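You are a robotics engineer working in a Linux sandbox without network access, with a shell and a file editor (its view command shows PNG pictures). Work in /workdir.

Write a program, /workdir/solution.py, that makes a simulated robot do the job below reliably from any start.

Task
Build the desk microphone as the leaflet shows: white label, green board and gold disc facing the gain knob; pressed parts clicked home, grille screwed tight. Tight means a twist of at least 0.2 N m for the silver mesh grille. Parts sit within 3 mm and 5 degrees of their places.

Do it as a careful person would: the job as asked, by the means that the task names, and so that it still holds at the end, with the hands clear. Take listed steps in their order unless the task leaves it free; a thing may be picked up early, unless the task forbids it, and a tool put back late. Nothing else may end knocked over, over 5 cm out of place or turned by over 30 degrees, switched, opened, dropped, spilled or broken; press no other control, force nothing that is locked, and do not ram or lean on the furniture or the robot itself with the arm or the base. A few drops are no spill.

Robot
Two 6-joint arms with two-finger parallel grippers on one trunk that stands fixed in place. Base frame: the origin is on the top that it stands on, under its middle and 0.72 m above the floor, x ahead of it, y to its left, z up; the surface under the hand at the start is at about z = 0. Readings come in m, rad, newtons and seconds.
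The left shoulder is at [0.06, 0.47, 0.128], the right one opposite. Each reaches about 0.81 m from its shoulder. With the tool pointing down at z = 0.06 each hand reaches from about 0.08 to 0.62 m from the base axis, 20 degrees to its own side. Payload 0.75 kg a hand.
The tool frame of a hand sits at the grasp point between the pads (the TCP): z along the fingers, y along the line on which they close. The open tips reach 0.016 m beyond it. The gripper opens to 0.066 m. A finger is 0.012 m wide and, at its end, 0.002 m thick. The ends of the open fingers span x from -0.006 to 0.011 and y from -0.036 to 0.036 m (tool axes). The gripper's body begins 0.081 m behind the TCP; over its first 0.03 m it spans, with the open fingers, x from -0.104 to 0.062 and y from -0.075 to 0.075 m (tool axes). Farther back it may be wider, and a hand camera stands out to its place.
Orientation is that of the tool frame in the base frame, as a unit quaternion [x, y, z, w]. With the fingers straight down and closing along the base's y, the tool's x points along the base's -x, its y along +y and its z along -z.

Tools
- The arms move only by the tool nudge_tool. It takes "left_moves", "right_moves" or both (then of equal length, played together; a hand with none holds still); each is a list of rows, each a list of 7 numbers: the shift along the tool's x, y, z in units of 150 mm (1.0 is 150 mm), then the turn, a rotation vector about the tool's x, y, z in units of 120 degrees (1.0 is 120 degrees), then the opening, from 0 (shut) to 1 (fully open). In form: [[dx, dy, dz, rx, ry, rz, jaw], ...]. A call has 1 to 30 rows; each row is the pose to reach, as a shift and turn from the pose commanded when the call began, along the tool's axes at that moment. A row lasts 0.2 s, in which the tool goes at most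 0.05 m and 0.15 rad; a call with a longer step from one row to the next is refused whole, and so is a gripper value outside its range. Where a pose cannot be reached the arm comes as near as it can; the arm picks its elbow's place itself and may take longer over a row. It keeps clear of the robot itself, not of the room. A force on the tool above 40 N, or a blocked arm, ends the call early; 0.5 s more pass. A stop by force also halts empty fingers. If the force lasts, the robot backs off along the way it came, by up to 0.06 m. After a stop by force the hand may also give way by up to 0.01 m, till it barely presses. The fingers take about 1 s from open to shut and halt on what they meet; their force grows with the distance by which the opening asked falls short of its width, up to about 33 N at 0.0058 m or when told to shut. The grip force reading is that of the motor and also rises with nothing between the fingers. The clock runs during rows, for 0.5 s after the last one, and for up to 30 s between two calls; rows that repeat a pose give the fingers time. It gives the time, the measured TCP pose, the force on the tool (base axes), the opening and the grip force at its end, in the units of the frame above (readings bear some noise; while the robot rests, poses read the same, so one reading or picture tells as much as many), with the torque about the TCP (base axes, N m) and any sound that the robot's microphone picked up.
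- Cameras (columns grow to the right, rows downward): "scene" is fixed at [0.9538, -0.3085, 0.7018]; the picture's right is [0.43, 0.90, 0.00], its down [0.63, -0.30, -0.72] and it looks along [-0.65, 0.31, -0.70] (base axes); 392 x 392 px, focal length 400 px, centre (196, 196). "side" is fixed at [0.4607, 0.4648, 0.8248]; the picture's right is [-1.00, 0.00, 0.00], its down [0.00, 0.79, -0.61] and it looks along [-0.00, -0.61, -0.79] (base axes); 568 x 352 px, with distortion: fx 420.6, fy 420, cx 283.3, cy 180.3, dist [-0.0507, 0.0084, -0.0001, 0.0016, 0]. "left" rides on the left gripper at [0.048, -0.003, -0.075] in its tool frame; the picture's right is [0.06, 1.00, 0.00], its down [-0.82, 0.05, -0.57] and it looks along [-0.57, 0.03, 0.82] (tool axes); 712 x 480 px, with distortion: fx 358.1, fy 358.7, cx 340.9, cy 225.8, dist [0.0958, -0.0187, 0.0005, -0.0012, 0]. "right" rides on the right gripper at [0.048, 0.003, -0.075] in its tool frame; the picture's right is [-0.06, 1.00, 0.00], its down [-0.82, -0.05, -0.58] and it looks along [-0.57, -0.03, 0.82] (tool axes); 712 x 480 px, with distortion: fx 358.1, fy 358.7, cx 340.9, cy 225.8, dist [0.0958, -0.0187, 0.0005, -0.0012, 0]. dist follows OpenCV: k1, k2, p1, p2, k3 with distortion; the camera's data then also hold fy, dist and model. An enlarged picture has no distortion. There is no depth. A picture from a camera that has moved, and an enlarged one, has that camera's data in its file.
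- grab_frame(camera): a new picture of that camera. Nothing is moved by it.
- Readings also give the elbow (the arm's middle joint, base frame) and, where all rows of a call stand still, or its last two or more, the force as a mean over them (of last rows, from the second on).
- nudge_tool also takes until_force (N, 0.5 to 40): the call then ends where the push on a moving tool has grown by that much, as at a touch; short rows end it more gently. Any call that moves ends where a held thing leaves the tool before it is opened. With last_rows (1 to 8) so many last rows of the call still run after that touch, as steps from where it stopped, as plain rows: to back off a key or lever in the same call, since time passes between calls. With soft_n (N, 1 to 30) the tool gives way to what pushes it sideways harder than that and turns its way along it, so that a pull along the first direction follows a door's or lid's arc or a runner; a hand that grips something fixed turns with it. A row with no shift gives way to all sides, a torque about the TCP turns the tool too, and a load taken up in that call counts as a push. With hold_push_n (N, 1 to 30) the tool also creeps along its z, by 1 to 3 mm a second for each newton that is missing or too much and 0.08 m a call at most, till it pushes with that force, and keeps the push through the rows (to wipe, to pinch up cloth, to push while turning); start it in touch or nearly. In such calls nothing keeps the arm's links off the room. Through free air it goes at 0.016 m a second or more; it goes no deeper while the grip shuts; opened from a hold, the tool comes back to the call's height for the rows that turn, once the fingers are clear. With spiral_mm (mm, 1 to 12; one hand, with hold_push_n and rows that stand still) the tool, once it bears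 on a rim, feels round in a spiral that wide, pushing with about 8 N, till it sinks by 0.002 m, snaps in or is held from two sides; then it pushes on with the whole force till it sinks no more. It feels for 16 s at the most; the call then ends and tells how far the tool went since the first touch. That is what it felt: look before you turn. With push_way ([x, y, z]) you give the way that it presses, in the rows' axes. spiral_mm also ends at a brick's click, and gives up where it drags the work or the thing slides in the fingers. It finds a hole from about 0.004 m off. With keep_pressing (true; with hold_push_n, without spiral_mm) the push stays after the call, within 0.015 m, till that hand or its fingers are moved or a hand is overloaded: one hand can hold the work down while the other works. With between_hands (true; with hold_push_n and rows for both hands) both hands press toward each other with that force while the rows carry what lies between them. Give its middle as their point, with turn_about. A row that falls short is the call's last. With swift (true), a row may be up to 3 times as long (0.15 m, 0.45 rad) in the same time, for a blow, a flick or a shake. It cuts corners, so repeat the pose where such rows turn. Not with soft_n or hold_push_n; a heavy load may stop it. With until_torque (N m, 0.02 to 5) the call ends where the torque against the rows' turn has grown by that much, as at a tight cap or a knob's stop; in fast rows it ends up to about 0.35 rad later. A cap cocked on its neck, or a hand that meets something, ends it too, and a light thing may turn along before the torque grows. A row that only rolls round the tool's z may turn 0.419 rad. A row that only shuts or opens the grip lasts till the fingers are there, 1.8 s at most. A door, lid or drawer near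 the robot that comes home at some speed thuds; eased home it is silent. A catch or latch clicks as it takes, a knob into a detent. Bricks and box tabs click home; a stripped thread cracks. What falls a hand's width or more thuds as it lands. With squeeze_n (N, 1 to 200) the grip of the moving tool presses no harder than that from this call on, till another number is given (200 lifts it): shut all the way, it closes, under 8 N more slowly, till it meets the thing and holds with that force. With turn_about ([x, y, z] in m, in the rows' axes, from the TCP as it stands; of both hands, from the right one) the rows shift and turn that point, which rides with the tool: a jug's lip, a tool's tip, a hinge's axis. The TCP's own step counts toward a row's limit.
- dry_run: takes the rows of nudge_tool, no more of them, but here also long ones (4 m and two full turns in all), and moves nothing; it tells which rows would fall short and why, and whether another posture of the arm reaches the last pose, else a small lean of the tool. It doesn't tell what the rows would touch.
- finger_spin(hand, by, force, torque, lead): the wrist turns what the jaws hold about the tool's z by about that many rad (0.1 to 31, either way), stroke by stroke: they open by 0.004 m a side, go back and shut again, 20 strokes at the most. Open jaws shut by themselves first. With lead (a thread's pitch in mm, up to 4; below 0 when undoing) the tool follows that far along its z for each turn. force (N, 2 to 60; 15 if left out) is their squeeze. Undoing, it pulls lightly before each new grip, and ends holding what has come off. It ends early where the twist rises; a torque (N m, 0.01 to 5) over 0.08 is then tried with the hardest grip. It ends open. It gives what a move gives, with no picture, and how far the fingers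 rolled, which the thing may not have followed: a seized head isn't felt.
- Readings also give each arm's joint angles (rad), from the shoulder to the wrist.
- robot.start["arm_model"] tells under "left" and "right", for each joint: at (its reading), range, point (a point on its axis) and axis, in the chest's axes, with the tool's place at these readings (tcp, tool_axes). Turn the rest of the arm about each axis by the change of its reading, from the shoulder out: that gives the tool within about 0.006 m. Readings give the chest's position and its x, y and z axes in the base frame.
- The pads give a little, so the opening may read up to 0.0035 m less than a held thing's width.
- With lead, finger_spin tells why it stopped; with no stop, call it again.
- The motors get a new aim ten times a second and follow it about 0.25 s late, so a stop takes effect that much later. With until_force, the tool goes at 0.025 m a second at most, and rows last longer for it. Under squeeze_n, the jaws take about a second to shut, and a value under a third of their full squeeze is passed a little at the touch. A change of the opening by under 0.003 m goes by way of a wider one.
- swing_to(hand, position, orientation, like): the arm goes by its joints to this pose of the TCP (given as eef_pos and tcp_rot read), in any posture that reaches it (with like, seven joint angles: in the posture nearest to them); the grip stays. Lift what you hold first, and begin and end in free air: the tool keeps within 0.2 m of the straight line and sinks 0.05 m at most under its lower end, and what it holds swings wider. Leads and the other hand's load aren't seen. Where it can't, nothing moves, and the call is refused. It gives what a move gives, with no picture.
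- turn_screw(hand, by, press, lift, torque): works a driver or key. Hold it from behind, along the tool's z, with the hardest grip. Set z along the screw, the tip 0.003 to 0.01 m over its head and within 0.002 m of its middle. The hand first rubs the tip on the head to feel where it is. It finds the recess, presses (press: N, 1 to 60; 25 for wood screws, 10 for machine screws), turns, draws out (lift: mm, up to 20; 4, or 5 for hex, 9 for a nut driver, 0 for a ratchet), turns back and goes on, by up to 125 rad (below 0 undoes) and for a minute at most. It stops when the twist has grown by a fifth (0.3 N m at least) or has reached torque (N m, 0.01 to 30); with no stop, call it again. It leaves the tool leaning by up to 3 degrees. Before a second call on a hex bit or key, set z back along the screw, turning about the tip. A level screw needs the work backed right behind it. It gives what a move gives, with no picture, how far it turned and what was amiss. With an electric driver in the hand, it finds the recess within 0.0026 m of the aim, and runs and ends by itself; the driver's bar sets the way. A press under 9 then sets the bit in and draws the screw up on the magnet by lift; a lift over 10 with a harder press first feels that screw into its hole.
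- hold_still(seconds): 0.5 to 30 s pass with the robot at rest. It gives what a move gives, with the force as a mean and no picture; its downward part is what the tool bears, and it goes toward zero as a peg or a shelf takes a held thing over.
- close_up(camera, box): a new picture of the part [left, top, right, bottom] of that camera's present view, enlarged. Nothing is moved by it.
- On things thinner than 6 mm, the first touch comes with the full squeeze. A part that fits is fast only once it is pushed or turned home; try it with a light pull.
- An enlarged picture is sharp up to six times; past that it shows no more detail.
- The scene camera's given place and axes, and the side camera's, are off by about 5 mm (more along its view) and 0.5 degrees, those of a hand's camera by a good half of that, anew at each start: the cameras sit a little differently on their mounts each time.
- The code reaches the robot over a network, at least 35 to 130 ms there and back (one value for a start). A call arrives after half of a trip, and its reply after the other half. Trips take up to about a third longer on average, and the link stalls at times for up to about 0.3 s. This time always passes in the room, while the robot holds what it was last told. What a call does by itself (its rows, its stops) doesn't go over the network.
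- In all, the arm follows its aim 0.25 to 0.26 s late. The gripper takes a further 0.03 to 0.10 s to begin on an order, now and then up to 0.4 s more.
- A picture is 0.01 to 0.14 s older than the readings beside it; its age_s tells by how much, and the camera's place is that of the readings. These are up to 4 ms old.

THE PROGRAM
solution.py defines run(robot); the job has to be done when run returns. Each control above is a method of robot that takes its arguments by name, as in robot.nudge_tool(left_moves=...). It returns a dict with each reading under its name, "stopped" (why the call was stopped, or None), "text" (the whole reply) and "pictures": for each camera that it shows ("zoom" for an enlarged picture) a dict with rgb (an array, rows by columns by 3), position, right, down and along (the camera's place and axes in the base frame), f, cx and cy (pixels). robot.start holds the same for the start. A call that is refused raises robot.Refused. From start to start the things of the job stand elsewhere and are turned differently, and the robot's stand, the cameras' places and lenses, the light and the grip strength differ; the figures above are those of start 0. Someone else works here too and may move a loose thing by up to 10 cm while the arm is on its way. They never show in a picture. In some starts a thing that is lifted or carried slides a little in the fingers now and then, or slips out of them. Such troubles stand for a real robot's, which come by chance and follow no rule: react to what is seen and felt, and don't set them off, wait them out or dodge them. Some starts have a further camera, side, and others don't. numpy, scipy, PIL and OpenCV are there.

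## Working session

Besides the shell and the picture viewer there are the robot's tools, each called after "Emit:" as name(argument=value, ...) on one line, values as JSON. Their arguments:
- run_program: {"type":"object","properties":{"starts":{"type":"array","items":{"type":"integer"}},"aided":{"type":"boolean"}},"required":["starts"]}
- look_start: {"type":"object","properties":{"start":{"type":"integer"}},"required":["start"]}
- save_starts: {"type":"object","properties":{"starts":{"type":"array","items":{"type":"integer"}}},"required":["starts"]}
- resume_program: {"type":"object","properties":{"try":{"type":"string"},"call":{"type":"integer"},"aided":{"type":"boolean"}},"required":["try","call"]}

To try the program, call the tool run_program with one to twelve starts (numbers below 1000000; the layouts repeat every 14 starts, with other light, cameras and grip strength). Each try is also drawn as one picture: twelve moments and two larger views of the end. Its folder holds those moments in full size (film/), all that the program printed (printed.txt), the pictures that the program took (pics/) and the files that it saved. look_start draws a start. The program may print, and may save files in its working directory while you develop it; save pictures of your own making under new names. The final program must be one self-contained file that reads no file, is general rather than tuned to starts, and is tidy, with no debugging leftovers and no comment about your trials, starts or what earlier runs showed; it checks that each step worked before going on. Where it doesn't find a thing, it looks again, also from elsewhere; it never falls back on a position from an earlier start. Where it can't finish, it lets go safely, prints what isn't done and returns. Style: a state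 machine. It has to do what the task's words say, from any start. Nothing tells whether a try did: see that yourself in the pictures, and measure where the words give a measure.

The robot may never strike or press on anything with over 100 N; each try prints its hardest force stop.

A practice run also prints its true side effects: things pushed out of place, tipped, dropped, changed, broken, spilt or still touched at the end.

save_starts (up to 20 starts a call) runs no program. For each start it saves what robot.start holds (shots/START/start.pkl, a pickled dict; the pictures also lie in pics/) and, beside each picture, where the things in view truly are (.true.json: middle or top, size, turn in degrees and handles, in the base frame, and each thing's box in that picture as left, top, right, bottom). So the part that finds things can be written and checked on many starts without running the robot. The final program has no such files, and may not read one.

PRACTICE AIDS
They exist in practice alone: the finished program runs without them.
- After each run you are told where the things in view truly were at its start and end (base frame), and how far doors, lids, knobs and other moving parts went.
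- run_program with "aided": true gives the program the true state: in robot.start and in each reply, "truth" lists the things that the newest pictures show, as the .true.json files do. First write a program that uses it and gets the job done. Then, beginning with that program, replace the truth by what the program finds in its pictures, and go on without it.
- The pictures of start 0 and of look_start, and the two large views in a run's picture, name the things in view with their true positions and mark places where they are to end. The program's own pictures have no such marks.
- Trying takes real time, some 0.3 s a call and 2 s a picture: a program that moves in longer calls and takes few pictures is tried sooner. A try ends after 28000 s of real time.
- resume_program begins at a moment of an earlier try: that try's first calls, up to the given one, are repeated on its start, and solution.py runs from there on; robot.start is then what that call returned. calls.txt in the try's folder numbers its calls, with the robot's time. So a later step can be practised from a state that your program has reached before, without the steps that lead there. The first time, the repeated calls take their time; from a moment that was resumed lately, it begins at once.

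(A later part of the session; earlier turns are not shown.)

```bash
cd /workdir && ls -la && wc -l *.py
```

```text
total 816
drwxr-xr-x  8 agent agent   4096 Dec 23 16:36 .
drwxr-xr-x 22 root  root    4096 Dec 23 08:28 ..
drwxr-xr-x  2 agent agent   4096 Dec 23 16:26 __pycache__
-rw-r--r--  1 agent agent  19353 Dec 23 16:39 arm.py
drwxr-xr-x  3 agent agent   4096 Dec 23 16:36 bak
-rw-r--r--  1 agent agent  13394 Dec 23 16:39 bench.py
-rw-r--r--  1 agent agent    526 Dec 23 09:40 data.py
-rw-r--r--  1 agent agent   3980 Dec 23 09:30 dev.py
-rw-r--r--  1 agent agent   4080 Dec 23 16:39 devrun.py
-rw-r--r--  1 agent agent   2852 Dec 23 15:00 df2.py
-rw-r--r--  1 agent agent   2400 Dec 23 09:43 dimfit.py
-rw-r--r--  1 agent agent 539255 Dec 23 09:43 fits1.pkl
-rw-r--r--  1 agent agent  21112 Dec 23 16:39 job.py
-rw-r--r--  1 agent agent    657 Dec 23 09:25 mont.py
-rw-r--r--  1 agent agent   2628 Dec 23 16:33 parts.py
drwxr-xr-x  2 agent agent   4096 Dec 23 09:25 pics
drwxr-xr-x 43 agent agent   4096 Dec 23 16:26 runs
-rw-r--r--  1 agent agent   8593 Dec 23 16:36 search.py
-rw-r--r--  1 agent agent   3769 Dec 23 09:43 shapes_dev.py
drwxr-xr-x 12 agent agent   4096 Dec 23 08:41 shots
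-rw-r--r--  1 agent agent     90 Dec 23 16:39 solution.py
drwxr-xr-x  3 agent agent   4096 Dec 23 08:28 start0
-rw-r--r--  1 agent agent    430 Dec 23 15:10 sv.py
-rw-r--r--  1 agent agent    865 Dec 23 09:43 t1.py
-rw-r--r--  1 agent agent    935 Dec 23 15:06 t10.py
-rw-r--r--  1 agent agent   1823 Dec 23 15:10 t11.py
-rw-r--r--  1 agent agent   1221 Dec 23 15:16 t12.py
-rw-r--r--  1 agent agent    460 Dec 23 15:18 t13.py
-rw-r--r--  1 agent agent    437 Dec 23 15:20 t14.py
-rw-r--r--  1 agent agent    715 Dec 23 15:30 t15.py
-rw-r--r--  1 agent agent    726 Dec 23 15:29 t16.py
-rw-r--r--  1 agent agent   1042 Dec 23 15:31 t17.py
-rw-r--r--  1 agent agent    905 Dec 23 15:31 t18.py
-rw-r--r--  1 agent agent    597 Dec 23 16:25 t19.py
-rw-r--r--  1 agent agent   2833 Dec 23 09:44 t2.py
-rw-r--r--  1 agent agent    558 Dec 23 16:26 t20.py
-rw-r--r--  1 agent agent    428 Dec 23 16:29 t21.py
-rw-r--r--  1 agent agent    389 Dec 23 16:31 t22.py
-rw-r--r--  1 agent agent    656 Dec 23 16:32 t23.py
-rw-r--r--  1 agent agent   2124 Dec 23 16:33 t24.py
-rw-r--r--  1 agent agent    251 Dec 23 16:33 t25.py
-rw-r--r--  1 agent agent    864 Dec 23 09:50 t3.py
-rw-r--r--  1 agent agent   1899 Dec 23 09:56 t4.py
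-rw-r--r--  1 agent agent   2702 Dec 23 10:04 t5.py
-rw-r--r--  1 agent agent    269 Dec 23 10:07 t6.py
-rw-r--r--  1 agent agent   1225 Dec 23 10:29 t7.py
-rw-r--r--  1 agent agent   1659 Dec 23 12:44 t8.py
-rw-r--r--  1 agent agent    937 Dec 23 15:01 t9.py
-rw-r--r--  1 agent agent  18602 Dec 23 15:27 vision.py
-rw-r--r--  1 agent agent   9140 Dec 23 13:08 xp.py
-rw-r--r--  1 agent agent   1230 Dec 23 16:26 xp2.py
   376 arm.py
   257 bench.py
    12 data.py
    74 dev.py
    67 devrun.py
    38 df2.py
    41 dimfit.py
   456 job.py
    13 mont.py
    47 parts.py
   155 search.py
    57 shapes_dev.py
     3 solution.py
     7 sv.py
    20 t1.py
    12 t10.py
    27 t11.py
    17 t12.py
     8 t13.py
     5 t14.py
    11 t15.py
    10 t16.py
    16 t17.py
    14 t18.py
    11 t19.py
    46 t2.py
    13 t20.py
    10 t21.py
     6 t22.py
    10 t23.py
    36 t24.py
     7 t25.py
    13 t3.py
    27 t4.py
    45 t5.py
     6 t6.py
    20 t7.py
    27 t8.py
    11 t9.py
   414 vision.py
   139 xp.py
    24 xp2.py
  2608 total
```

```bash
cd /workdir && cat arm.py
```

```text
from search import *


# ---------------------------------------------------------------- the arms

OPEN_WIDTH = 0.066
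ROW_SHIFT, ROW_TURN = 0.15, 120 * DEG
JOINT_STIFFNESS = np.array([80, 280, 260, 60, 115, 25])
FRICTION_READING = np.array([1.7, 2.8, 2.4, 0.8, 1.3, 0.35]) / DEG
WAIST, SHOULDER, ELBOW, TWIST, BEND, ROLL = range(6)
WRIST = np.array([0, 0, -0.2])
PAD = np.array([5.3, 0, 12]) * MM
FIRST_ERROR = np.diag(np.r_[np.array([1, 1, 1, 2.5, 2.5, 2.5]) * DEG, np.array([7, 7, 1]) * MM] ** 2)


class Setback(Exception):
    """A step has not worked. It may name the state that makes up for it."""

    def __init__(self, trouble, remedy=None):
        super().__init__(trouble)
        self.remedy = remedy


def finger(side, grow):
    tip = [(x, y, 16 + grow) for x in (0.3 - grow, 10.3 + grow) for y in (-0.2 - grow, 1.5 + grow)]
    root = [(-26.5 - grow, 7.3 - grow, -58), (-26.5, 20, -58), (24.7 + grow, 7.3 - grow, -58), (24.7 + grow, 35 + 4 * grow, -58)]
    return Block("black", [(x, side * y, z) for x, y, z in tip + root])


FINGERS = {grow: [finger(side, grow) for side in (-1, 1)] for grow in (0, 0.6)}


def fingers(width, grow=0.6):
    """The two fingers in the tool's frame, a little enlarged unless told otherwise."""
    return [(solid, pose((0, side * width / 2, 0))) for side, solid in zip((-1, 1), FINGERS[grow])]


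def hand_points(width):
    """Points on the outside of the hand and on its camera's line of sight, in the tool's frame."""
    ends = [corners([piece]) for piece in fingers(width, 0)]
    along = [end[:4] + share * (end[4:] - end[:4]) for end in ends for share in np.linspace(0, 1, 6)]
    body = [(x, y, z) for x in np.linspace(-104, 62, 7) for y in np.linspace(-75, 75, 6) for z in (-81, -111)]
    camera = [(66, y, -62) for y in (-22, 0, 22)] + [(39, 0, -57), (31, 0, -40), (22, 0, -23)]
    wrist = [(x, y, z) for x in (-40, 40) for y in (-40, 40) for z in (-155, -200)]
    return np.concatenate([*along, np.array(body + camera + wrist) * MM])


def hand_frame(heading, tilt):
    """Fingers that lean from straight down by `tilt` toward `heading`, with the camera on the low side."""
    ahead = np.array([np.cos(heading), np.sin(heading), 0])
    z, x = ahead * np.sin(tilt) - UP * np.cos(tilt), -ahead * np.cos(tilt) - UP * np.sin(tilt)
    return np.c_[x, np.cross(z, x), z]


def camera_pose(data):
    u, _, v = np.linalg.svd(np.c_[data["right"], data["down"], data["along"]])
    return pose(data["position"], u @ v)


def raised(T, height):
    return pose(T[:3, 3] + UP * height, T[:3, :3])


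def line(A, B, shift, angle):
    """Evenly spaced poses from A (left out) to B."""
    step = step_between(A, B)
    count = int(max(np.linalg.norm(step[:3]) / shift, np.linalg.norm(step[3:]) / angle)) + 1
    return [nudged(A, step * (i + 1) / count) for i in range(count)]


class Arm:
    """One arm. Its poses are true ones: the readings, corrected by the joint offsets that its camera reveals."""

    def __init__(self, rig, side):
        self.rig, self.side = rig, side
        start = rig.robot.start
        model, chest = start["arm_model"][side], np.array(start["chest position"])
        self.used = [i for i, (low, high) in enumerate(model["range"]) if high > low]
        self.home, self.limits, axes, points = (np.array(model[key])[self.used] for key in ("at", "range", "axis", "point"))
        self.axes, self.points = unit(axes), points + chest
        self.crosses = np.array([np.cross(np.eye(3), axis) for axis in self.axes])
        u, _, v = np.linalg.svd(np.array(model["tool_axes"]).T)
        self.home_tool = pose(model["tcp"] + chest, u @ v)
        self.shoulder = self.points[SHOULDER]
        self.links = np.linalg.norm(np.diff([self.shoulder, self.points[ELBOW], carry(self.home_tool, WRIST)], axis=0), axis=1)
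        self.error, self.error_cov, self.oriented = np.zeros(9), FIRST_ERROR, False
        self.slack, self.jaw = np.zeros(6), 1.0
        self.q = self.joints_of(start)
        self.read(start)
        self.read_mount = inverse(self.forward(self.q)[0]) @ camera_pose(start["pictures"][side])
        self.mount = self.read_mount

    def forward(self, q):
        """The tool's pose, its rates of change with the joints, and the joints' places."""
        R, p, axes, points = np.eye(3), np.zeros(3), np.empty((6, 3)), np.empty((6, 3))
        for j, (angle, K) in enumerate(zip(q - self.home, self.crosses)):
            axes[j], points[j] = R @ self.axes[j], R @ self.points[j] + p
            R = R @ (np.eye(3) + np.sin(angle) * K + (1 - np.cos(angle)) * K @ K)
            p = points[j] - R @ self.points[j]
        T = pose(p, R) @ self.home_tool
        return T, np.r_[np.cross(axes, T[:3, 3] - points).T, axes.T], points

    def inverse(self, T, q):
        for _ in range(30):
            now, J, _ = self.forward(q)
            miss = step_between(now, T)
            if abs(miss).max() < 1e-6:
                break
            step = np.linalg.solve(J.T @ J + 1e-6 * np.eye(6), J.T @ miss)
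            q = q + step * min(1, 0.4 / abs(step).max())
        return q

    def bearings(self, wrist):
        """The waist's, shoulder's and elbow's angles that put the wrist there, each from a zero of its own."""
        span, (upper, fore) = wrist - self.shoulder, self.links
        length = np.linalg.norm(span)
        lift, bend = np.arccos(np.clip([(upper ** 2 + length ** 2 - fore ** 2) / (2 * upper * length),
                                        (upper ** 2 + fore ** 2 - length ** 2) / (2 * upper * fore)], -1, 1))
        return np.array([heading_of(span) * self.axes[WAIST, 2], -np.arcsin(span[2] / length) - lift, -bend])

    def posture(self, T):
        """The joints for a pose with the elbow up and the wrist bent down, and the wrist's distance from the shoulder."""
        T, q = pose(-self.error[6:]) @ T, np.zeros(6)
        q[:3] = self.home[:3] + wrap(self.bearings(carry(T, WRIST)) - self.bearings(carry(self.home_tool, WRIST)))
        straight, J, _ = self.forward(q)
        R, axes = straight[:3, :3].T @ T[:3, :3], straight[:3, :3].T @ J[3:, 3:]
        way = np.sign(axes[1, 1])
        q[TWIST] = np.arctan2(way * R[1, 2], way * R[0, 2]) * np.sign(axes[2, 0])
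        q[BEND] = np.arccos(np.clip(R[2, 2], -1, 1))
        q[ROLL] = np.arctan2(way * R[2, 1], -way * R[2, 0]) * np.sign(axes[2, 2])
        return q - self.error[:6], np.linalg.norm(carry(T, WRIST) - self.shoulder)

    def joints_of(self, reply):
        """The joint readings, made finer by the tool's reading."""
        T = pose(reply[self.side + "_eef_pos"], Rotation.from_quat(reply[self.side + "_tcp_rot"]).as_matrix())
        q = np.array(reply[self.side + "_joint angles"])[self.used]
        now, J, _ = self.forward(q)
        weighted = J.T / np.repeat([0.04 * MM, 0.1 * DEG], 3) ** 2
        return q + np.linalg.solve(weighted @ J + np.eye(6) / (0.05 * DEG) ** 2, weighted @ step_between(now, T))

    def read(self, reply):
        self.note_joints(self.joints_of(reply))
        self.width, self.moment = reply[self.side + "_grip_width"], np.array(reply[self.side + "_moment"])
        self.force = np.array(reply.get(self.side + "_mean force", reply[self.side + "_ft_force"]))

    def feel_slack(self):
        """In free air the force reading is the joints' friction, which tells how far each aim leads."""
        T, J, points = self.forward(self.q)
        torques = -np.cross(J[3:].T, carry(T, WRIST) - points) @ self.force - J[3:].T @ self.moment
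        self.slack = self.slack + np.array([0.5, 0.7, 0.8, 0.7, 0.9, 0.6]) * (torques / FRICTION_READING - self.slack)

    def note_joints(self, q):
        self.slack, self.q = self.slack - (q - self.q), q

    @property
    def tool(self):
        return pose(self.error[6:]) @ self.forward(self.q + self.error[:6])[0]

    @property
    def camera(self):
        return self.tool @ self.mount

    def joints_for(self, T, near):
        return self.inverse(pose(-self.error[6:]) @ T, near + self.error[:6]) - self.error[:6]

    def error_rates(self, point):
        """How a thing seen at this point seems to move with the arm's error."""
        T, J, _ = self.forward(self.q + self.error[:6])
        J[:3] += np.cross(J[3:].T, point - T[:3, 3]).T
        return np.c_[J, np.eye(6, 3)]

    def sight_doubt(self, point):
        """How far a thing at this point may seem off in this arm's camera."""
        H = self.error_rates(point)
        return H @ self.error_cov @ H.T + doubt(1.5 * MM, 0.7 * DEG, point - self.tool[:3, 3])

    def learn(self, seen, known, sigmas):
        """Corrects the arm's error from a thing's seen pose and its known one; returns the seen pose, corrected."""
        in_hand = inverse(self.tool) @ seen
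        H, miss = self.error_rates(seen[:3, 3]), step_between(seen, known)
        noise = doubt(1.2 * MM, 0.6 * DEG) + np.diag(np.square(sigmas))
        gain = self.error_cov @ H.T @ np.linalg.inv(H @ self.error_cov @ H.T + noise)
        self.error = self.error + gain @ miss
        self.error_cov = self.error_cov - gain @ H @ self.error_cov + np.diag(np.r_[np.full(6, 0.1 * DEG), np.full(3, 0.2 * MM)] ** 2)
        return self.tool @ in_hand

    def tool_at(self, q):
        return pose(self.error[6:]) @ self.forward(q + self.error[:6])[0]

    def skeleton(self, q):
        """The places of the shoulder, the elbow, the wrist and the TCP."""
        T, _, points = self.forward(q + self.error[:6])
        return np.array([self.shoulder, points[ELBOW], carry(T, WRIST), T[:3, 3]]) + self.error[6:]

    def body(self):
        """Generous solids around the arm and its hand."""
        body, joints = placed([box("black", (-110, 80), (-85, 85), (-200, -50))], self.tool), self.skeleton(self.q)
        for a, b in zip(joints, joints[1:]):
            z = unit(b - a)
            x = unit(np.cross(z, np.eye(3)[abs(z).argmin()]))
            body.append((rod("black", 65, -40, np.linalg.norm(b - a) / MM + 20), pose(a, np.c_[x, np.cross(z, x), z])))
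        return body

    def calibrate(self):
        """Finds how the camera sits on the hand, from its view of the empty fingers."""
        tips = [(x, y, z) for x in (0, 0.01) for y in (-0.045, 0.045) for z in (0.016, -0.01)]
        picture = self.rig.look(self.side, carry(self.tool, tips), 0.005)
        picture.screen = []
        fit = locate(picture, fingers(self.width, 0), self.tool, doubt(3 * MM, 0.3 * DEG, self.tool[:3, 3] - picture.eye))
        if fit.support > 0.35:
            self.mount = inverse(fit.T) @ picture.camera
        return fit.support > 0.35

    def play(self, q, way):
        """By how much each joint's aim must lead before its friction lets it move that way."""
        reach = np.hypot(*(self.forward(q)[0][:2, 3] - self.shoulder[:2]))
        forth = np.array([0.18, 0.9 * reach, 0.42, 0.1, 0.18, 0.14])
        back = np.where(np.arange(6) == SHOULDER, 1.6 * reach, forth)
        return np.where(way > 0, forth, back) * np.sign(way) * DEG

    def send(self, aims, **options):
        """Plays joint aims as rows, which count from the present aim. Tells whether they ran without a stop."""
        poses = [self.forward(self.q + self.slack)[0]]
        for q in aims:
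            poses += line(poses[-1], self.forward(q)[0], 0.048, 0.145)
        rows_per_call = min(30, int(2.6 / max(np.linalg.norm(step_between(A, B)[3:]) + 1e-3 for A, B in zip(poses, poses[1:]))))
        for first in range(0, len(poses) - 1, rows_per_call):
            rows = [inverse(poses[first]) @ T for T in poses[first + 1:first + 1 + rows_per_call]]
            rows = [np.r_[T[:3, 3] / ROW_SHIFT, turn_vector(T[:3, :3]) / ROW_TURN, self.jaw].tolist() for T in rows]
            if self.rig.call("nudge_tool", **{self.side + "_moves": rows}, **options)["stopped"]:
                self.slack = np.zeros(6)
                return False
        self.slack = aims[-1] - self.q
        return True

    def ramp(self, aim, rows, **options):
        start = self.q + self.slack
        return self.send([start + (aim - start) * (i + 1) / rows for i in range(rows)], **options)

    def track(self, path):
        """Moves through the joint poses. Each joint's aim leads by its play, and is centred at the end."""
        rest, way, aims = self.q, np.zeros(6), []
        for q in path:
            due = abs(q - rest) > 0.04 * DEG
            way, rest = np.where(due, q - rest, way), np.where(due, q, rest)
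            aims.append(q + self.play(q, way))
        if not self.send(aims + [aims[-1]] * 2 + [path[-1]]):
            raise Setback(f"the {self.side} arm was stopped on its way")
        self.slack = np.clip(self.slack, -0.3 * DEG, 0.3 * DEG)
        self.feel_slack()

    def swing(self, start, end, shift=0.035):
        """Joint poses in even steps from start (left out) to end."""
        samples = [self.forward(start + (end - start) * k / 4)[0] for k in range(5)]
        steps = np.array([step_between(A, B) for A, B in zip(samples, samples[1:])])
        count = int(4 * max(np.linalg.norm(steps[:, :3], axis=1).max() / shift, np.linalg.norm(steps[:, 3:], axis=1).max() / 0.1)) + 1
        return [start + (end - start) * (k + 1) / count for k in range(count)]

    def move(self, *poses, pace=12 * MM):
        """Takes the tool along straight lines through the poses."""
        path = [self.q]
        for A, B in zip([self.tool, *poses], poses):
            for T in line(A, B, pace, 0.1):
                path.append(self.joints_for(T, path[-1]))
        if abs(np.diff(path, axis=0)).max() > 0.5:
            raise Setback(f"the {self.side} arm is at the end of its reach")
        self.track(path[1:])

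    def step(self, change, rows=2):
        """Moves some joints a little, and eases the aims of the others."""
        lead = 0.85 * self.play(self.q, change)
        kept = np.sign(change) * np.clip(self.slack * np.sign(change), abs(lead), 2.5 * abs(lead))
        start = self.q + np.where(change == 0, 0.4 * self.slack, kept)
        self.send([start + change * (i + 1) / rows for i in range(rows)])
        self.feel_slack()

    def lowered(self, q, point, height):
        """The joints with the shoulder alone turned until this point of the tool is at the given height."""
        q = q.copy()
        for _ in range(3):
            at = carry(self.tool_at(q), point)
            q[SHOULDER] += (at[2] - height) / np.hypot(*(at - self.shoulder)[:2])
        return q

    def above(self, goal, point, height):
        """The pose from which the shoulder alone lowers that point of the tool by `height` into the goal."""
        return self.tool_at(self.lowered(self.joints_for(goal, self.q), point, carry(goal, point)[2] + height))

    def miss_below(self, goal, point):
        """How the tool would miss its goal, at this point of it, if the shoulder alone lowered it there."""
        target = carry(goal, point)
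        q = self.lowered(self.q, point, target[2])
        T, J, _ = self.forward(q + self.error[:6])
        J[:3] += np.cross(J[3:].T, T[:3, :3] @ point).T
        return step_between(self.tool_at(q) @ pose(point), goal @ pose(point)), J

    def aimed(self, goal, point, within):
        miss = self.miss_below(goal, point)[0]
        return np.linalg.norm(miss[:2]) < within and np.linalg.norm(miss[3:5]) < 2.2 * DEG and abs(miss[5]) < 1.2 * DEG

    def trim(self, goal, point, within, rounds=4):
        """Brings the tool onto the shoulder's arc through the goal, by the wrist as far as that serves."""
        weights = 1 / np.array([0.1 * MM, 0.1 * MM, 0.1 * MM, 1 * DEG, 1 * DEG, 0.7 * DEG])
        for _ in range(rounds):
            if self.aimed(goal, point, within):
                break
            miss, J = self.miss_below(goal, point)
            free = abs(np.linalg.solve(J, miss)) > np.array([0.25, 0, 0.7, 0, 0, 0.4]) * DEG
            change = np.zeros(6)
            change[free] = np.linalg.lstsq(J[:, free] * weights[:, None], miss * weights, rcond=None)[0]
            rise = J[2] @ change - J[2, SHOULDER] * change[SHOULDER]
            change[SHOULDER] *= rise < -2 * MM
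            self.step(np.where(abs(change) > 0.02 * DEG, change, 0))

    def lower(self, point, height, pace=2 * MM):
        """Lowers that point of the tool to the height by the shoulder alone."""
        change = self.lowered(self.q, point, height) - self.q
        self.step(change, int(np.clip(abs(carry(self.tool, point)[2] - height) / pace + 1, 1, 25)))

    def yielding(self, q, force, point):
        """By how much the aims must lead for this point of the tool to push with that force."""
        T, J, _ = self.forward(q + self.error[:6])
        return J.T @ np.r_[force, np.cross(T[:3, :3] @ point, force)] / JOINT_STIFFNESS

    def push(self, q, force, point, rows=5, **options):
        """Aims for the joint pose, pressing straight down with that point of the tool."""
        return self.ramp(q + self.yielding(q, -UP * force, point), rows, **options)

    def set_jaw(self, width):
        self.jaw = min(width / OPEN_WIDTH, 1.0)
        self.send([self.q + self.slack] * 3)


class Rig:
    """The robot: its two arms and its cameras."""

    def __init__(self, robot):
        self.robot = robot
        self.lenses, self.clicked = robot.start["pictures"], False
        self.arms = {side: Arm(self, side) for side in ("left", "right")}

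    def call(self, name, **arguments):
        reply = getattr(self.robot, name)(**arguments)
        self.clicked |= bool(re.search(r"heard:.*(snap|click)", reply["text"]))
        if "left_eef_pos" in reply:
            for arm in self.arms.values():
                arm.read(reply)
        return reply

    def box_around(self, camera, points, margin):
        """The part of the camera's view that shows the points, in its own pixels."""
        lens, arm = self.lenses[camera], self.arms.get(camera)
        size = np.array(lens["rgb"].shape[1::-1])
        if points is None:
            return [0, 0, *size.tolist()]
        local = carry(inverse(arm.camera if arm else camera_pose(lens)), points)
        flat = np.clip(local[:, :2] / np.maximum(local[:, 2:], 0.01), -1.2, 1.2)
        k1, k2 = lens.get("dist", (0, 0))[:2]
        r2 = (flat ** 2).sum(1, keepdims=True)
        pixels = flat * (1 + k1 * r2 + k2 * r2 ** 2) * lens["f"] + (lens["cx"], lens["cy"])
        pad = margin * lens["f"] / max(np.median(local[:, 2]), 0.03)
        low, high = np.clip(pixels.min(0) - pad, 0, size), np.clip(pixels.max(0) + pad, 0, size)
        half = np.clip(((high - low) / size).max(), 1 / 6, 1) * size / 2
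        middle = np.clip((low + high) / 2, half, size - half)
        return np.r_[middle - half, middle + half].round().astype(int).tolist()

    def look(self, camera, points=None, margin=0.01):
        """A new picture of that camera, enlarged on the points."""
        data = self.call("close_up", camera=camera, box=self.box_around(camera, points, margin))["pictures"]["zoom"]
        T, arm = camera_pose(data), self.arms.get(camera)
        if arm:
            arm.note_joints(arm.inverse(T @ inverse(arm.read_mount), arm.q))
            T, screen = arm.camera, shifted(fingers(arm.width), arm.tool)
        else:
            screen = [piece for arm in self.arms.values() for piece in arm.body()]
        return Picture(np.ascontiguousarray(data["rgb"]), T, data["f"], (data["cx"] - 0.5, data["cy"] - 0.5), screen)
```

```bash
cd /workdir && cat bench.py
```

```text
from arm import *


# ---------------------------------------------------------------- the bench

class Handling(NamedTuple):
    """How a part is held and put in, in mm and degrees."""
    height: float  # of the pads above its foot
    tilts: tuple  # of the hand, so that its camera sees the part's foot
    gates: tuple  # heights above its seat at which its foot has to pass a rim
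    aside: float  # how far beside the assembly it is held so as not to hide it
    clicks: bool = False
    thread: float = 0  # height above its seat at which it begins to be screwed
    spacing: float = 10  # between the headings from which it can be gripped


STEPS = {
    "knob": Handling(7.5, (20, 30), (6.7,), 0, clicks=True),
    "mount": Handling(21, (20, 30), (10,), 60, clicks=True),
    "chassis": Handling(83, (12, 18), (11.8,), 70, clicks=True),
    "tube": Handling(15, (32, 40), (68, 5), 65),
    "ring": Handling(7.5, (22, 30), (18,), 0),
    "capsule": Handling(23, (15, 25, 35), (8,), 0, clicks=True, spacing=90),
    "grille": Handling(15, (32, 40), (48, 7.7), 65, thread=3.3),
    "foam": Handling(15, (32, 40), (46.5,), 70),
}
FULL_REACH = 0.597
VIEW_BACK = 0.09
LEEWAY = 0.022


def spun(T, angle):
    return T @ upright((0, 0, 0), angle)


def backed(T, distance):
    return T @ pose((0, 0, -distance))


def grip_pose(height, tilt, heading=0.0):
    """The tool's pose, in a part's frame, with the pads on its axis at that height."""
    R = hand_frame(heading, tilt)
    return pose(UP * height - R @ PAD, R)


def span(name, grip):
    """The part's width between the pads."""
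    ways = grip[:3, 1] * np.c_[[-1, 1]]
    return sum(0.1 - min(cast(KIT[name].body, carry(grip, PAD) - 0.1 * way, way[None])[0][0], 0.1) for way in ways)


def opening(name, grip):
    return min(span(name, grip) + 22 * MM, OPEN_WIDTH)


def viewpoint(T):
    """The pose from which the camera takes in a part gripped at T, and what is under it."""
    return T @ pose((0.035, 0, -VIEW_BACK))


def overlooks(goal, step):
    """Where a part can wait, above and short of its goal, while the camera takes in the assembly."""
    ahead = level(heading_of(-goal[:3, 0]))
    offset = UP * (step.gates[0] * MM + LEEWAY) - 0.04 * ahead
    return [pose(goal[:3, 3] + offset + aside * MM * np.cross(UP, ahead), goal[:3, :3]) for aside in {step.aside, -step.aside}]


class Room:
    """The free room. Things count as upright cylinders, save those around `axis`, and the leaflet as a wedge beside the board."""

    def __init__(self, bench, axis=None):
        self.board = bench.board
        posts = [(0, 0, 0.06, 9), (0, 0, 9, 0.29 if bench.board is None else BOARD_TOP)]
        for name, T in bench.places.items():
            for piece in shifted(bench.body(name), T):
                points = corners([piece])
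                middle = (points.min(0) + points.max(0))[:2] / 2
                posts.append((*middle, np.linalg.norm(points[:, :2] - middle, axis=1).max(), points[:, 2].max()))
        self.posts = np.array([post for post in posts if axis is None or np.hypot(*(axis[:2] - post[:2])) > post[2]])

    def clearance(self, points):
        beside = np.hypot(points[:, :1] - self.posts[:, 0], points[:, 1:2] - self.posts[:, 1]) - self.posts[:, 2]
        return np.maximum(beside, points[:, 2:] - self.posts[:, 3]).min()

    def leaflet_clearance(self, points):
        if self.board is None:
            return np.inf
        x, y, z = abs(carry(inverse(self.board), points)).T
        return np.max([x - 0.34, y - 0.39, z - 0.26, 0.88 * (0.16 - y) + 0.47 * z], axis=0).min()

    def strain(self, arm, poses, points):
        """How awkward the worst of these poses is for the arm; infinite if it can't take one."""
        worst = 0.0
        for T in poses:
            q, reach = arm.posture(T)
            if reach > FULL_REACH or q[BEND] < 15 * DEG or abs(q[TWIST]) > 125 * DEG or (abs(q - arm.limits.mean(1)) > np.ptp(arm.limits, axis=1) / 2 - 0.1).any():
                return np.inf
            shoulder, elbow, wrist, _ = arm.skeleton(q)
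            hand = carry(T, points)
            links = np.r_[np.linspace(shoulder, elbow, 12) + UP * 0.01, np.linspace(elbow, wrist, 12) - UP * 0.04]
            room = self.clearance(hand)
            if room < 2 * MM:
                return np.inf
            excess = np.array([(reach - 0.53) / 0.03, abs(q[TWIST]) / (70 * DEG), (40 * DEG - q[BEND]) / (10 * DEG),
                               (0.025 - room) / 0.007, (0.015 - self.leaflet_clearance(np.r_[hand, links])) / 0.012])
            worst = max(worst, (np.maximum(excess, 0) ** 2).sum())
        return worst


class Bench:
    """What is known of the things on the table, how to find them, and how the arms get about among them."""

    def __init__(self, rig):
        self.rig, self.board, self.woods = rig, None, {}
        self.places, self.seats, self.front = {}, {"stand": np.eye(4)}, None

    def body(self, name, without=None):
        """A thing's solids. The stand counts with all that is built on it, the knob last to mark its front."""
        if name != "stand":
            return KIT[name].body
        built = [each for each in self.seats if each != without]
        return [piece for each in built[2:] + built[:2] for piece in shifted(KIT[each].body, self.seats[each])]

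    def floor(self, points):
        """The height of the board or the table under each point."""
        return np.where((abs(carry(inverse(self.board), points))[..., :2] < BOARD_HALF).all(-1), BOARD_TOP, 0)

    def settle(self, name, T):
        """Notes that a thing stands upright at T."""
        self.places[name] = upright([*T[:2, 3], self.floor(T[:3, 3])], yaw_of(T))
        if name == "stand":
            self.front = yaw_of(T)

    def travel(self, arm, T, load=()):
        """Swings the arm to the pose, lifted by its shoulder as far as the things on the table need."""
        room, points = Room(self), np.array([*hand_points(max(arm.width, arm.jaw * OPEN_WIDTH)), *load])
        start, end = arm.q, arm.posture(T)[0]

        def merit(lift):
            hand = np.concatenate([carry(arm.tool_at(q + lift), points) for q in np.linspace(start, end, 30)])
            return min(room.clearance(hand), room.leaflet_clearance(hand) + 0.02, 0.05) + 0.005 * lift[SHOULDER]

        lift = max((-np.eye(6)[SHOULDER] * angle * DEG for angle in range(0, 41, 4)), key=merit)
        stations = [start, start + lift, end + lift, end] if lift.any() else [start, end]
        arm.track([q for a, b in zip(stations, stations[1:]) for q in arm.swing(a, b)])

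    def park(self, arm, load=(), heading=0.0, tilt=25 * DEG):
        T = pose(arm.shoulder * (1, 1, 0) + 0.3 * level(heading) + 0.36 * UP, hand_frame(heading, tilt))
        if np.linalg.norm(arm.tool[:3, 3] - T[:3, 3]) > 0.05:
            self.travel(arm, T, load)

    def pick_strain(self, room, arm, name, grip):
        poses = [backed(self.places[name] @ grip, back) for back in (0, VIEW_BACK / 2, VIEW_BACK)]
        return room.strain(arm, poses + [raised(poses[0], 0.04)], hand_points(opening(name, grip)))

    def put_strain(self, room, arm, name, grip):
        """The strain of putting the part in, and the pose from which to sight the assembly before that."""
        goal, step = self.places["stand"] @ KIT[name].seat @ grip, STEPS[name]
        hand = hand_points(opening(name, grip))
        strain = room.strain(arm, [goal, raised(goal, step.gates[0] * MM + LEEWAY), viewpoint(goal)], hand)
        if np.isinf(strain):
            return strain, None
        laden = np.r_[hand, carry(inverse(grip), corners(KIT[name].body))]
        beside, T = min(((room.strain(arm, [T], laden), T) for T in overlooks(goal, step)), key=lambda option: option[0])
        return max(strain, beside), T

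    def plan_grip(self, name, busy):
        """The arm and the grip (the tool's pose in the part's frame) that serve best both to pick the part and to put it in."""
        step, seat, options = STEPS[name], self.places["stand"] @ KIT[name].seat, []
        here, there = Room(self, self.places[name][:3, 3]), Room(self, seat[:3, 3])
        for arm in self.rig.arms.values():
            for tilt in step.tilts:
                grips = [grip_pose(step.height * MM, tilt * DEG, heading * DEG) for heading in np.arange(0, 360, step.spacing)]
                puts = np.array([self.put_strain(there, arm, name, grip)[0] for grip in grips])
                picks = np.array([self.pick_strain(here, arm, name, grip) for grip in grips])
                total = picks + (puts if KIT[name].keyed else puts.min()) + 0.5 * (arm is not busy)
                options.append((total.min(), arm, grips[total.argmin()]))
        strain, arm, grip = min(options, key=lambda option: option[0])
        if np.isinf(strain):
            raise Setback(f"no arm has room to take the {KIT[name].title} to its seat")
        return arm, grip

    def plan_overlook(self, arm, name, held):
        """The best pose from which to bring the held part to its seat, or None."""
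        seat = self.places["stand"] @ KIT[name].seat
        grips = [spun(np.eye(4), angle * DEG) @ inverse(held) for angle in range(0, 360, 360 if KIT[name].keyed else 10)]
        room = Room(self, seat[:3, 3])
        strain, T = min((self.put_strain(room, arm, name, grip) for grip in grips), key=lambda option: option[0])
        return T if np.isfinite(strain) else None

    def view(self, camera, points=None, margin=0.01):
        picture = self.rig.look(camera, points, margin)
        return picture, hue_maps(picture, self.woods[camera])

    def take_stock(self, camera):
        """Finds the board if it isn't known yet, and its colour in this camera. Gives a wide picture, or None if that fails."""
        picture = self.rig.look(camera)
        if self.board is None:
            self.board = find_board(picture)
        wood = None if self.board is None else wood_colour(picture, self.board)
        if wood is not None:
            self.woods[camera] = wood
        return picture if camera in self.woods else None

    def scan(self, camera, wide, margin):
        """Enlarged pictures of the board and a margin around it, with the known things wiped from their colour maps."""
        middles = grid(*(np.linspace(0.085 - half - margin, half + margin - 0.085, int((half + margin) / 0.09) + 1) for half in BOARD_HALF))
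        middles = carry(self.board, np.c_[middles, np.zeros(len(middles))])
        tile = np.array([(x, y, z) for x in (-0.085, 0.085) for y in (-0.085, 0.085) for z in (0, 0.08)]) @ self.board[:3, :3].T
        views = [self.view(camera, middle + tile, 0.02) for middle in middles[wide.holds(wide.project(middles), -30)]]
        for name, T in self.places.items():
            for view in views:
                blank(*view, shifted(self.body(name), T))
        return views

    def identify(self, name, camera, views, margin):
        """Looks closely at the likeliest places of a thing, and notes the one that bears it out."""
        part, body, best = KIT[name], self.body(name), (0.19, None, None)
        places = on_board(self.board, margin, np.clip(min(part.radius, part.height) / 5, 2 * MM, 5 * MM))
        places[:, 2] = self.floor(places)
        rest = upright((0, 0, 0), yaw_of(self.board) if self.front is None else self.front)
        guesses, tried = sorted((guess for view in views for guess in likely_places(*view, body, rest, places)), key=lambda guess: -guess[0]), []
        for match, T in guesses:
            if len(tried) == 6 or (best[1] is not None and match < 0.7 * guesses[0][0]):
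                break
            if all(np.linalg.norm(T[:3, 3] - other) > 0.015 for other in tried):
                tried.append(T[:3, 3])
                view = self.view(camera, corners(shifted(body, T)), 0.015)
                fit = locate(view[0], body, T, doubt([4 * MM, 4 * MM, 0.2 * MM], [0.1 * DEG, 0.1 * DEG, 2 * DEG]))
                best = max(best, (fit.support * colour_match(*view, body, fit.T), fit.T, view), key=lambda option: option[0])
        _, T, view = best
        if T is not None:
            self.settle(name, facing(*view, body, T, 0 if self.front is None else 0.3) if part.keyed else T)
            for view in views:
                blank(*view, shifted(body, T))

    def outlooks(self, free_arms):
        """The cameras to search with: the fixed ones, then those of the hands from above the table."""
        yield from (camera for camera in ("scene", "side") if camera in self.rig.lenses)
        for arm in free_arms:
            for heading in (25, 60):
                self.park(arm, heading=-np.sign(arm.shoulder[1]) * heading * DEG, tilt=10 * DEG)
                yield arm.side
            self.park(arm)

    def find(self, names, free_arms):
        """Searches for those things, the bulkiest first, on the board and around it."""
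        names = sorted(names, key=lambda name: -KIT[name].radius ** 2 * KIT[name].height)
        for camera in self.outlooks(free_arms):
            wide = self.take_stock(camera)
            for margin in (0.03, 0.15) if wide else ():
                views = self.scan(camera, wide, margin)
                for name in names:
                    if name not in self.places:
                        self.identify(name, camera, views, margin)
                if all(name in self.places for name in names):
                    return
```

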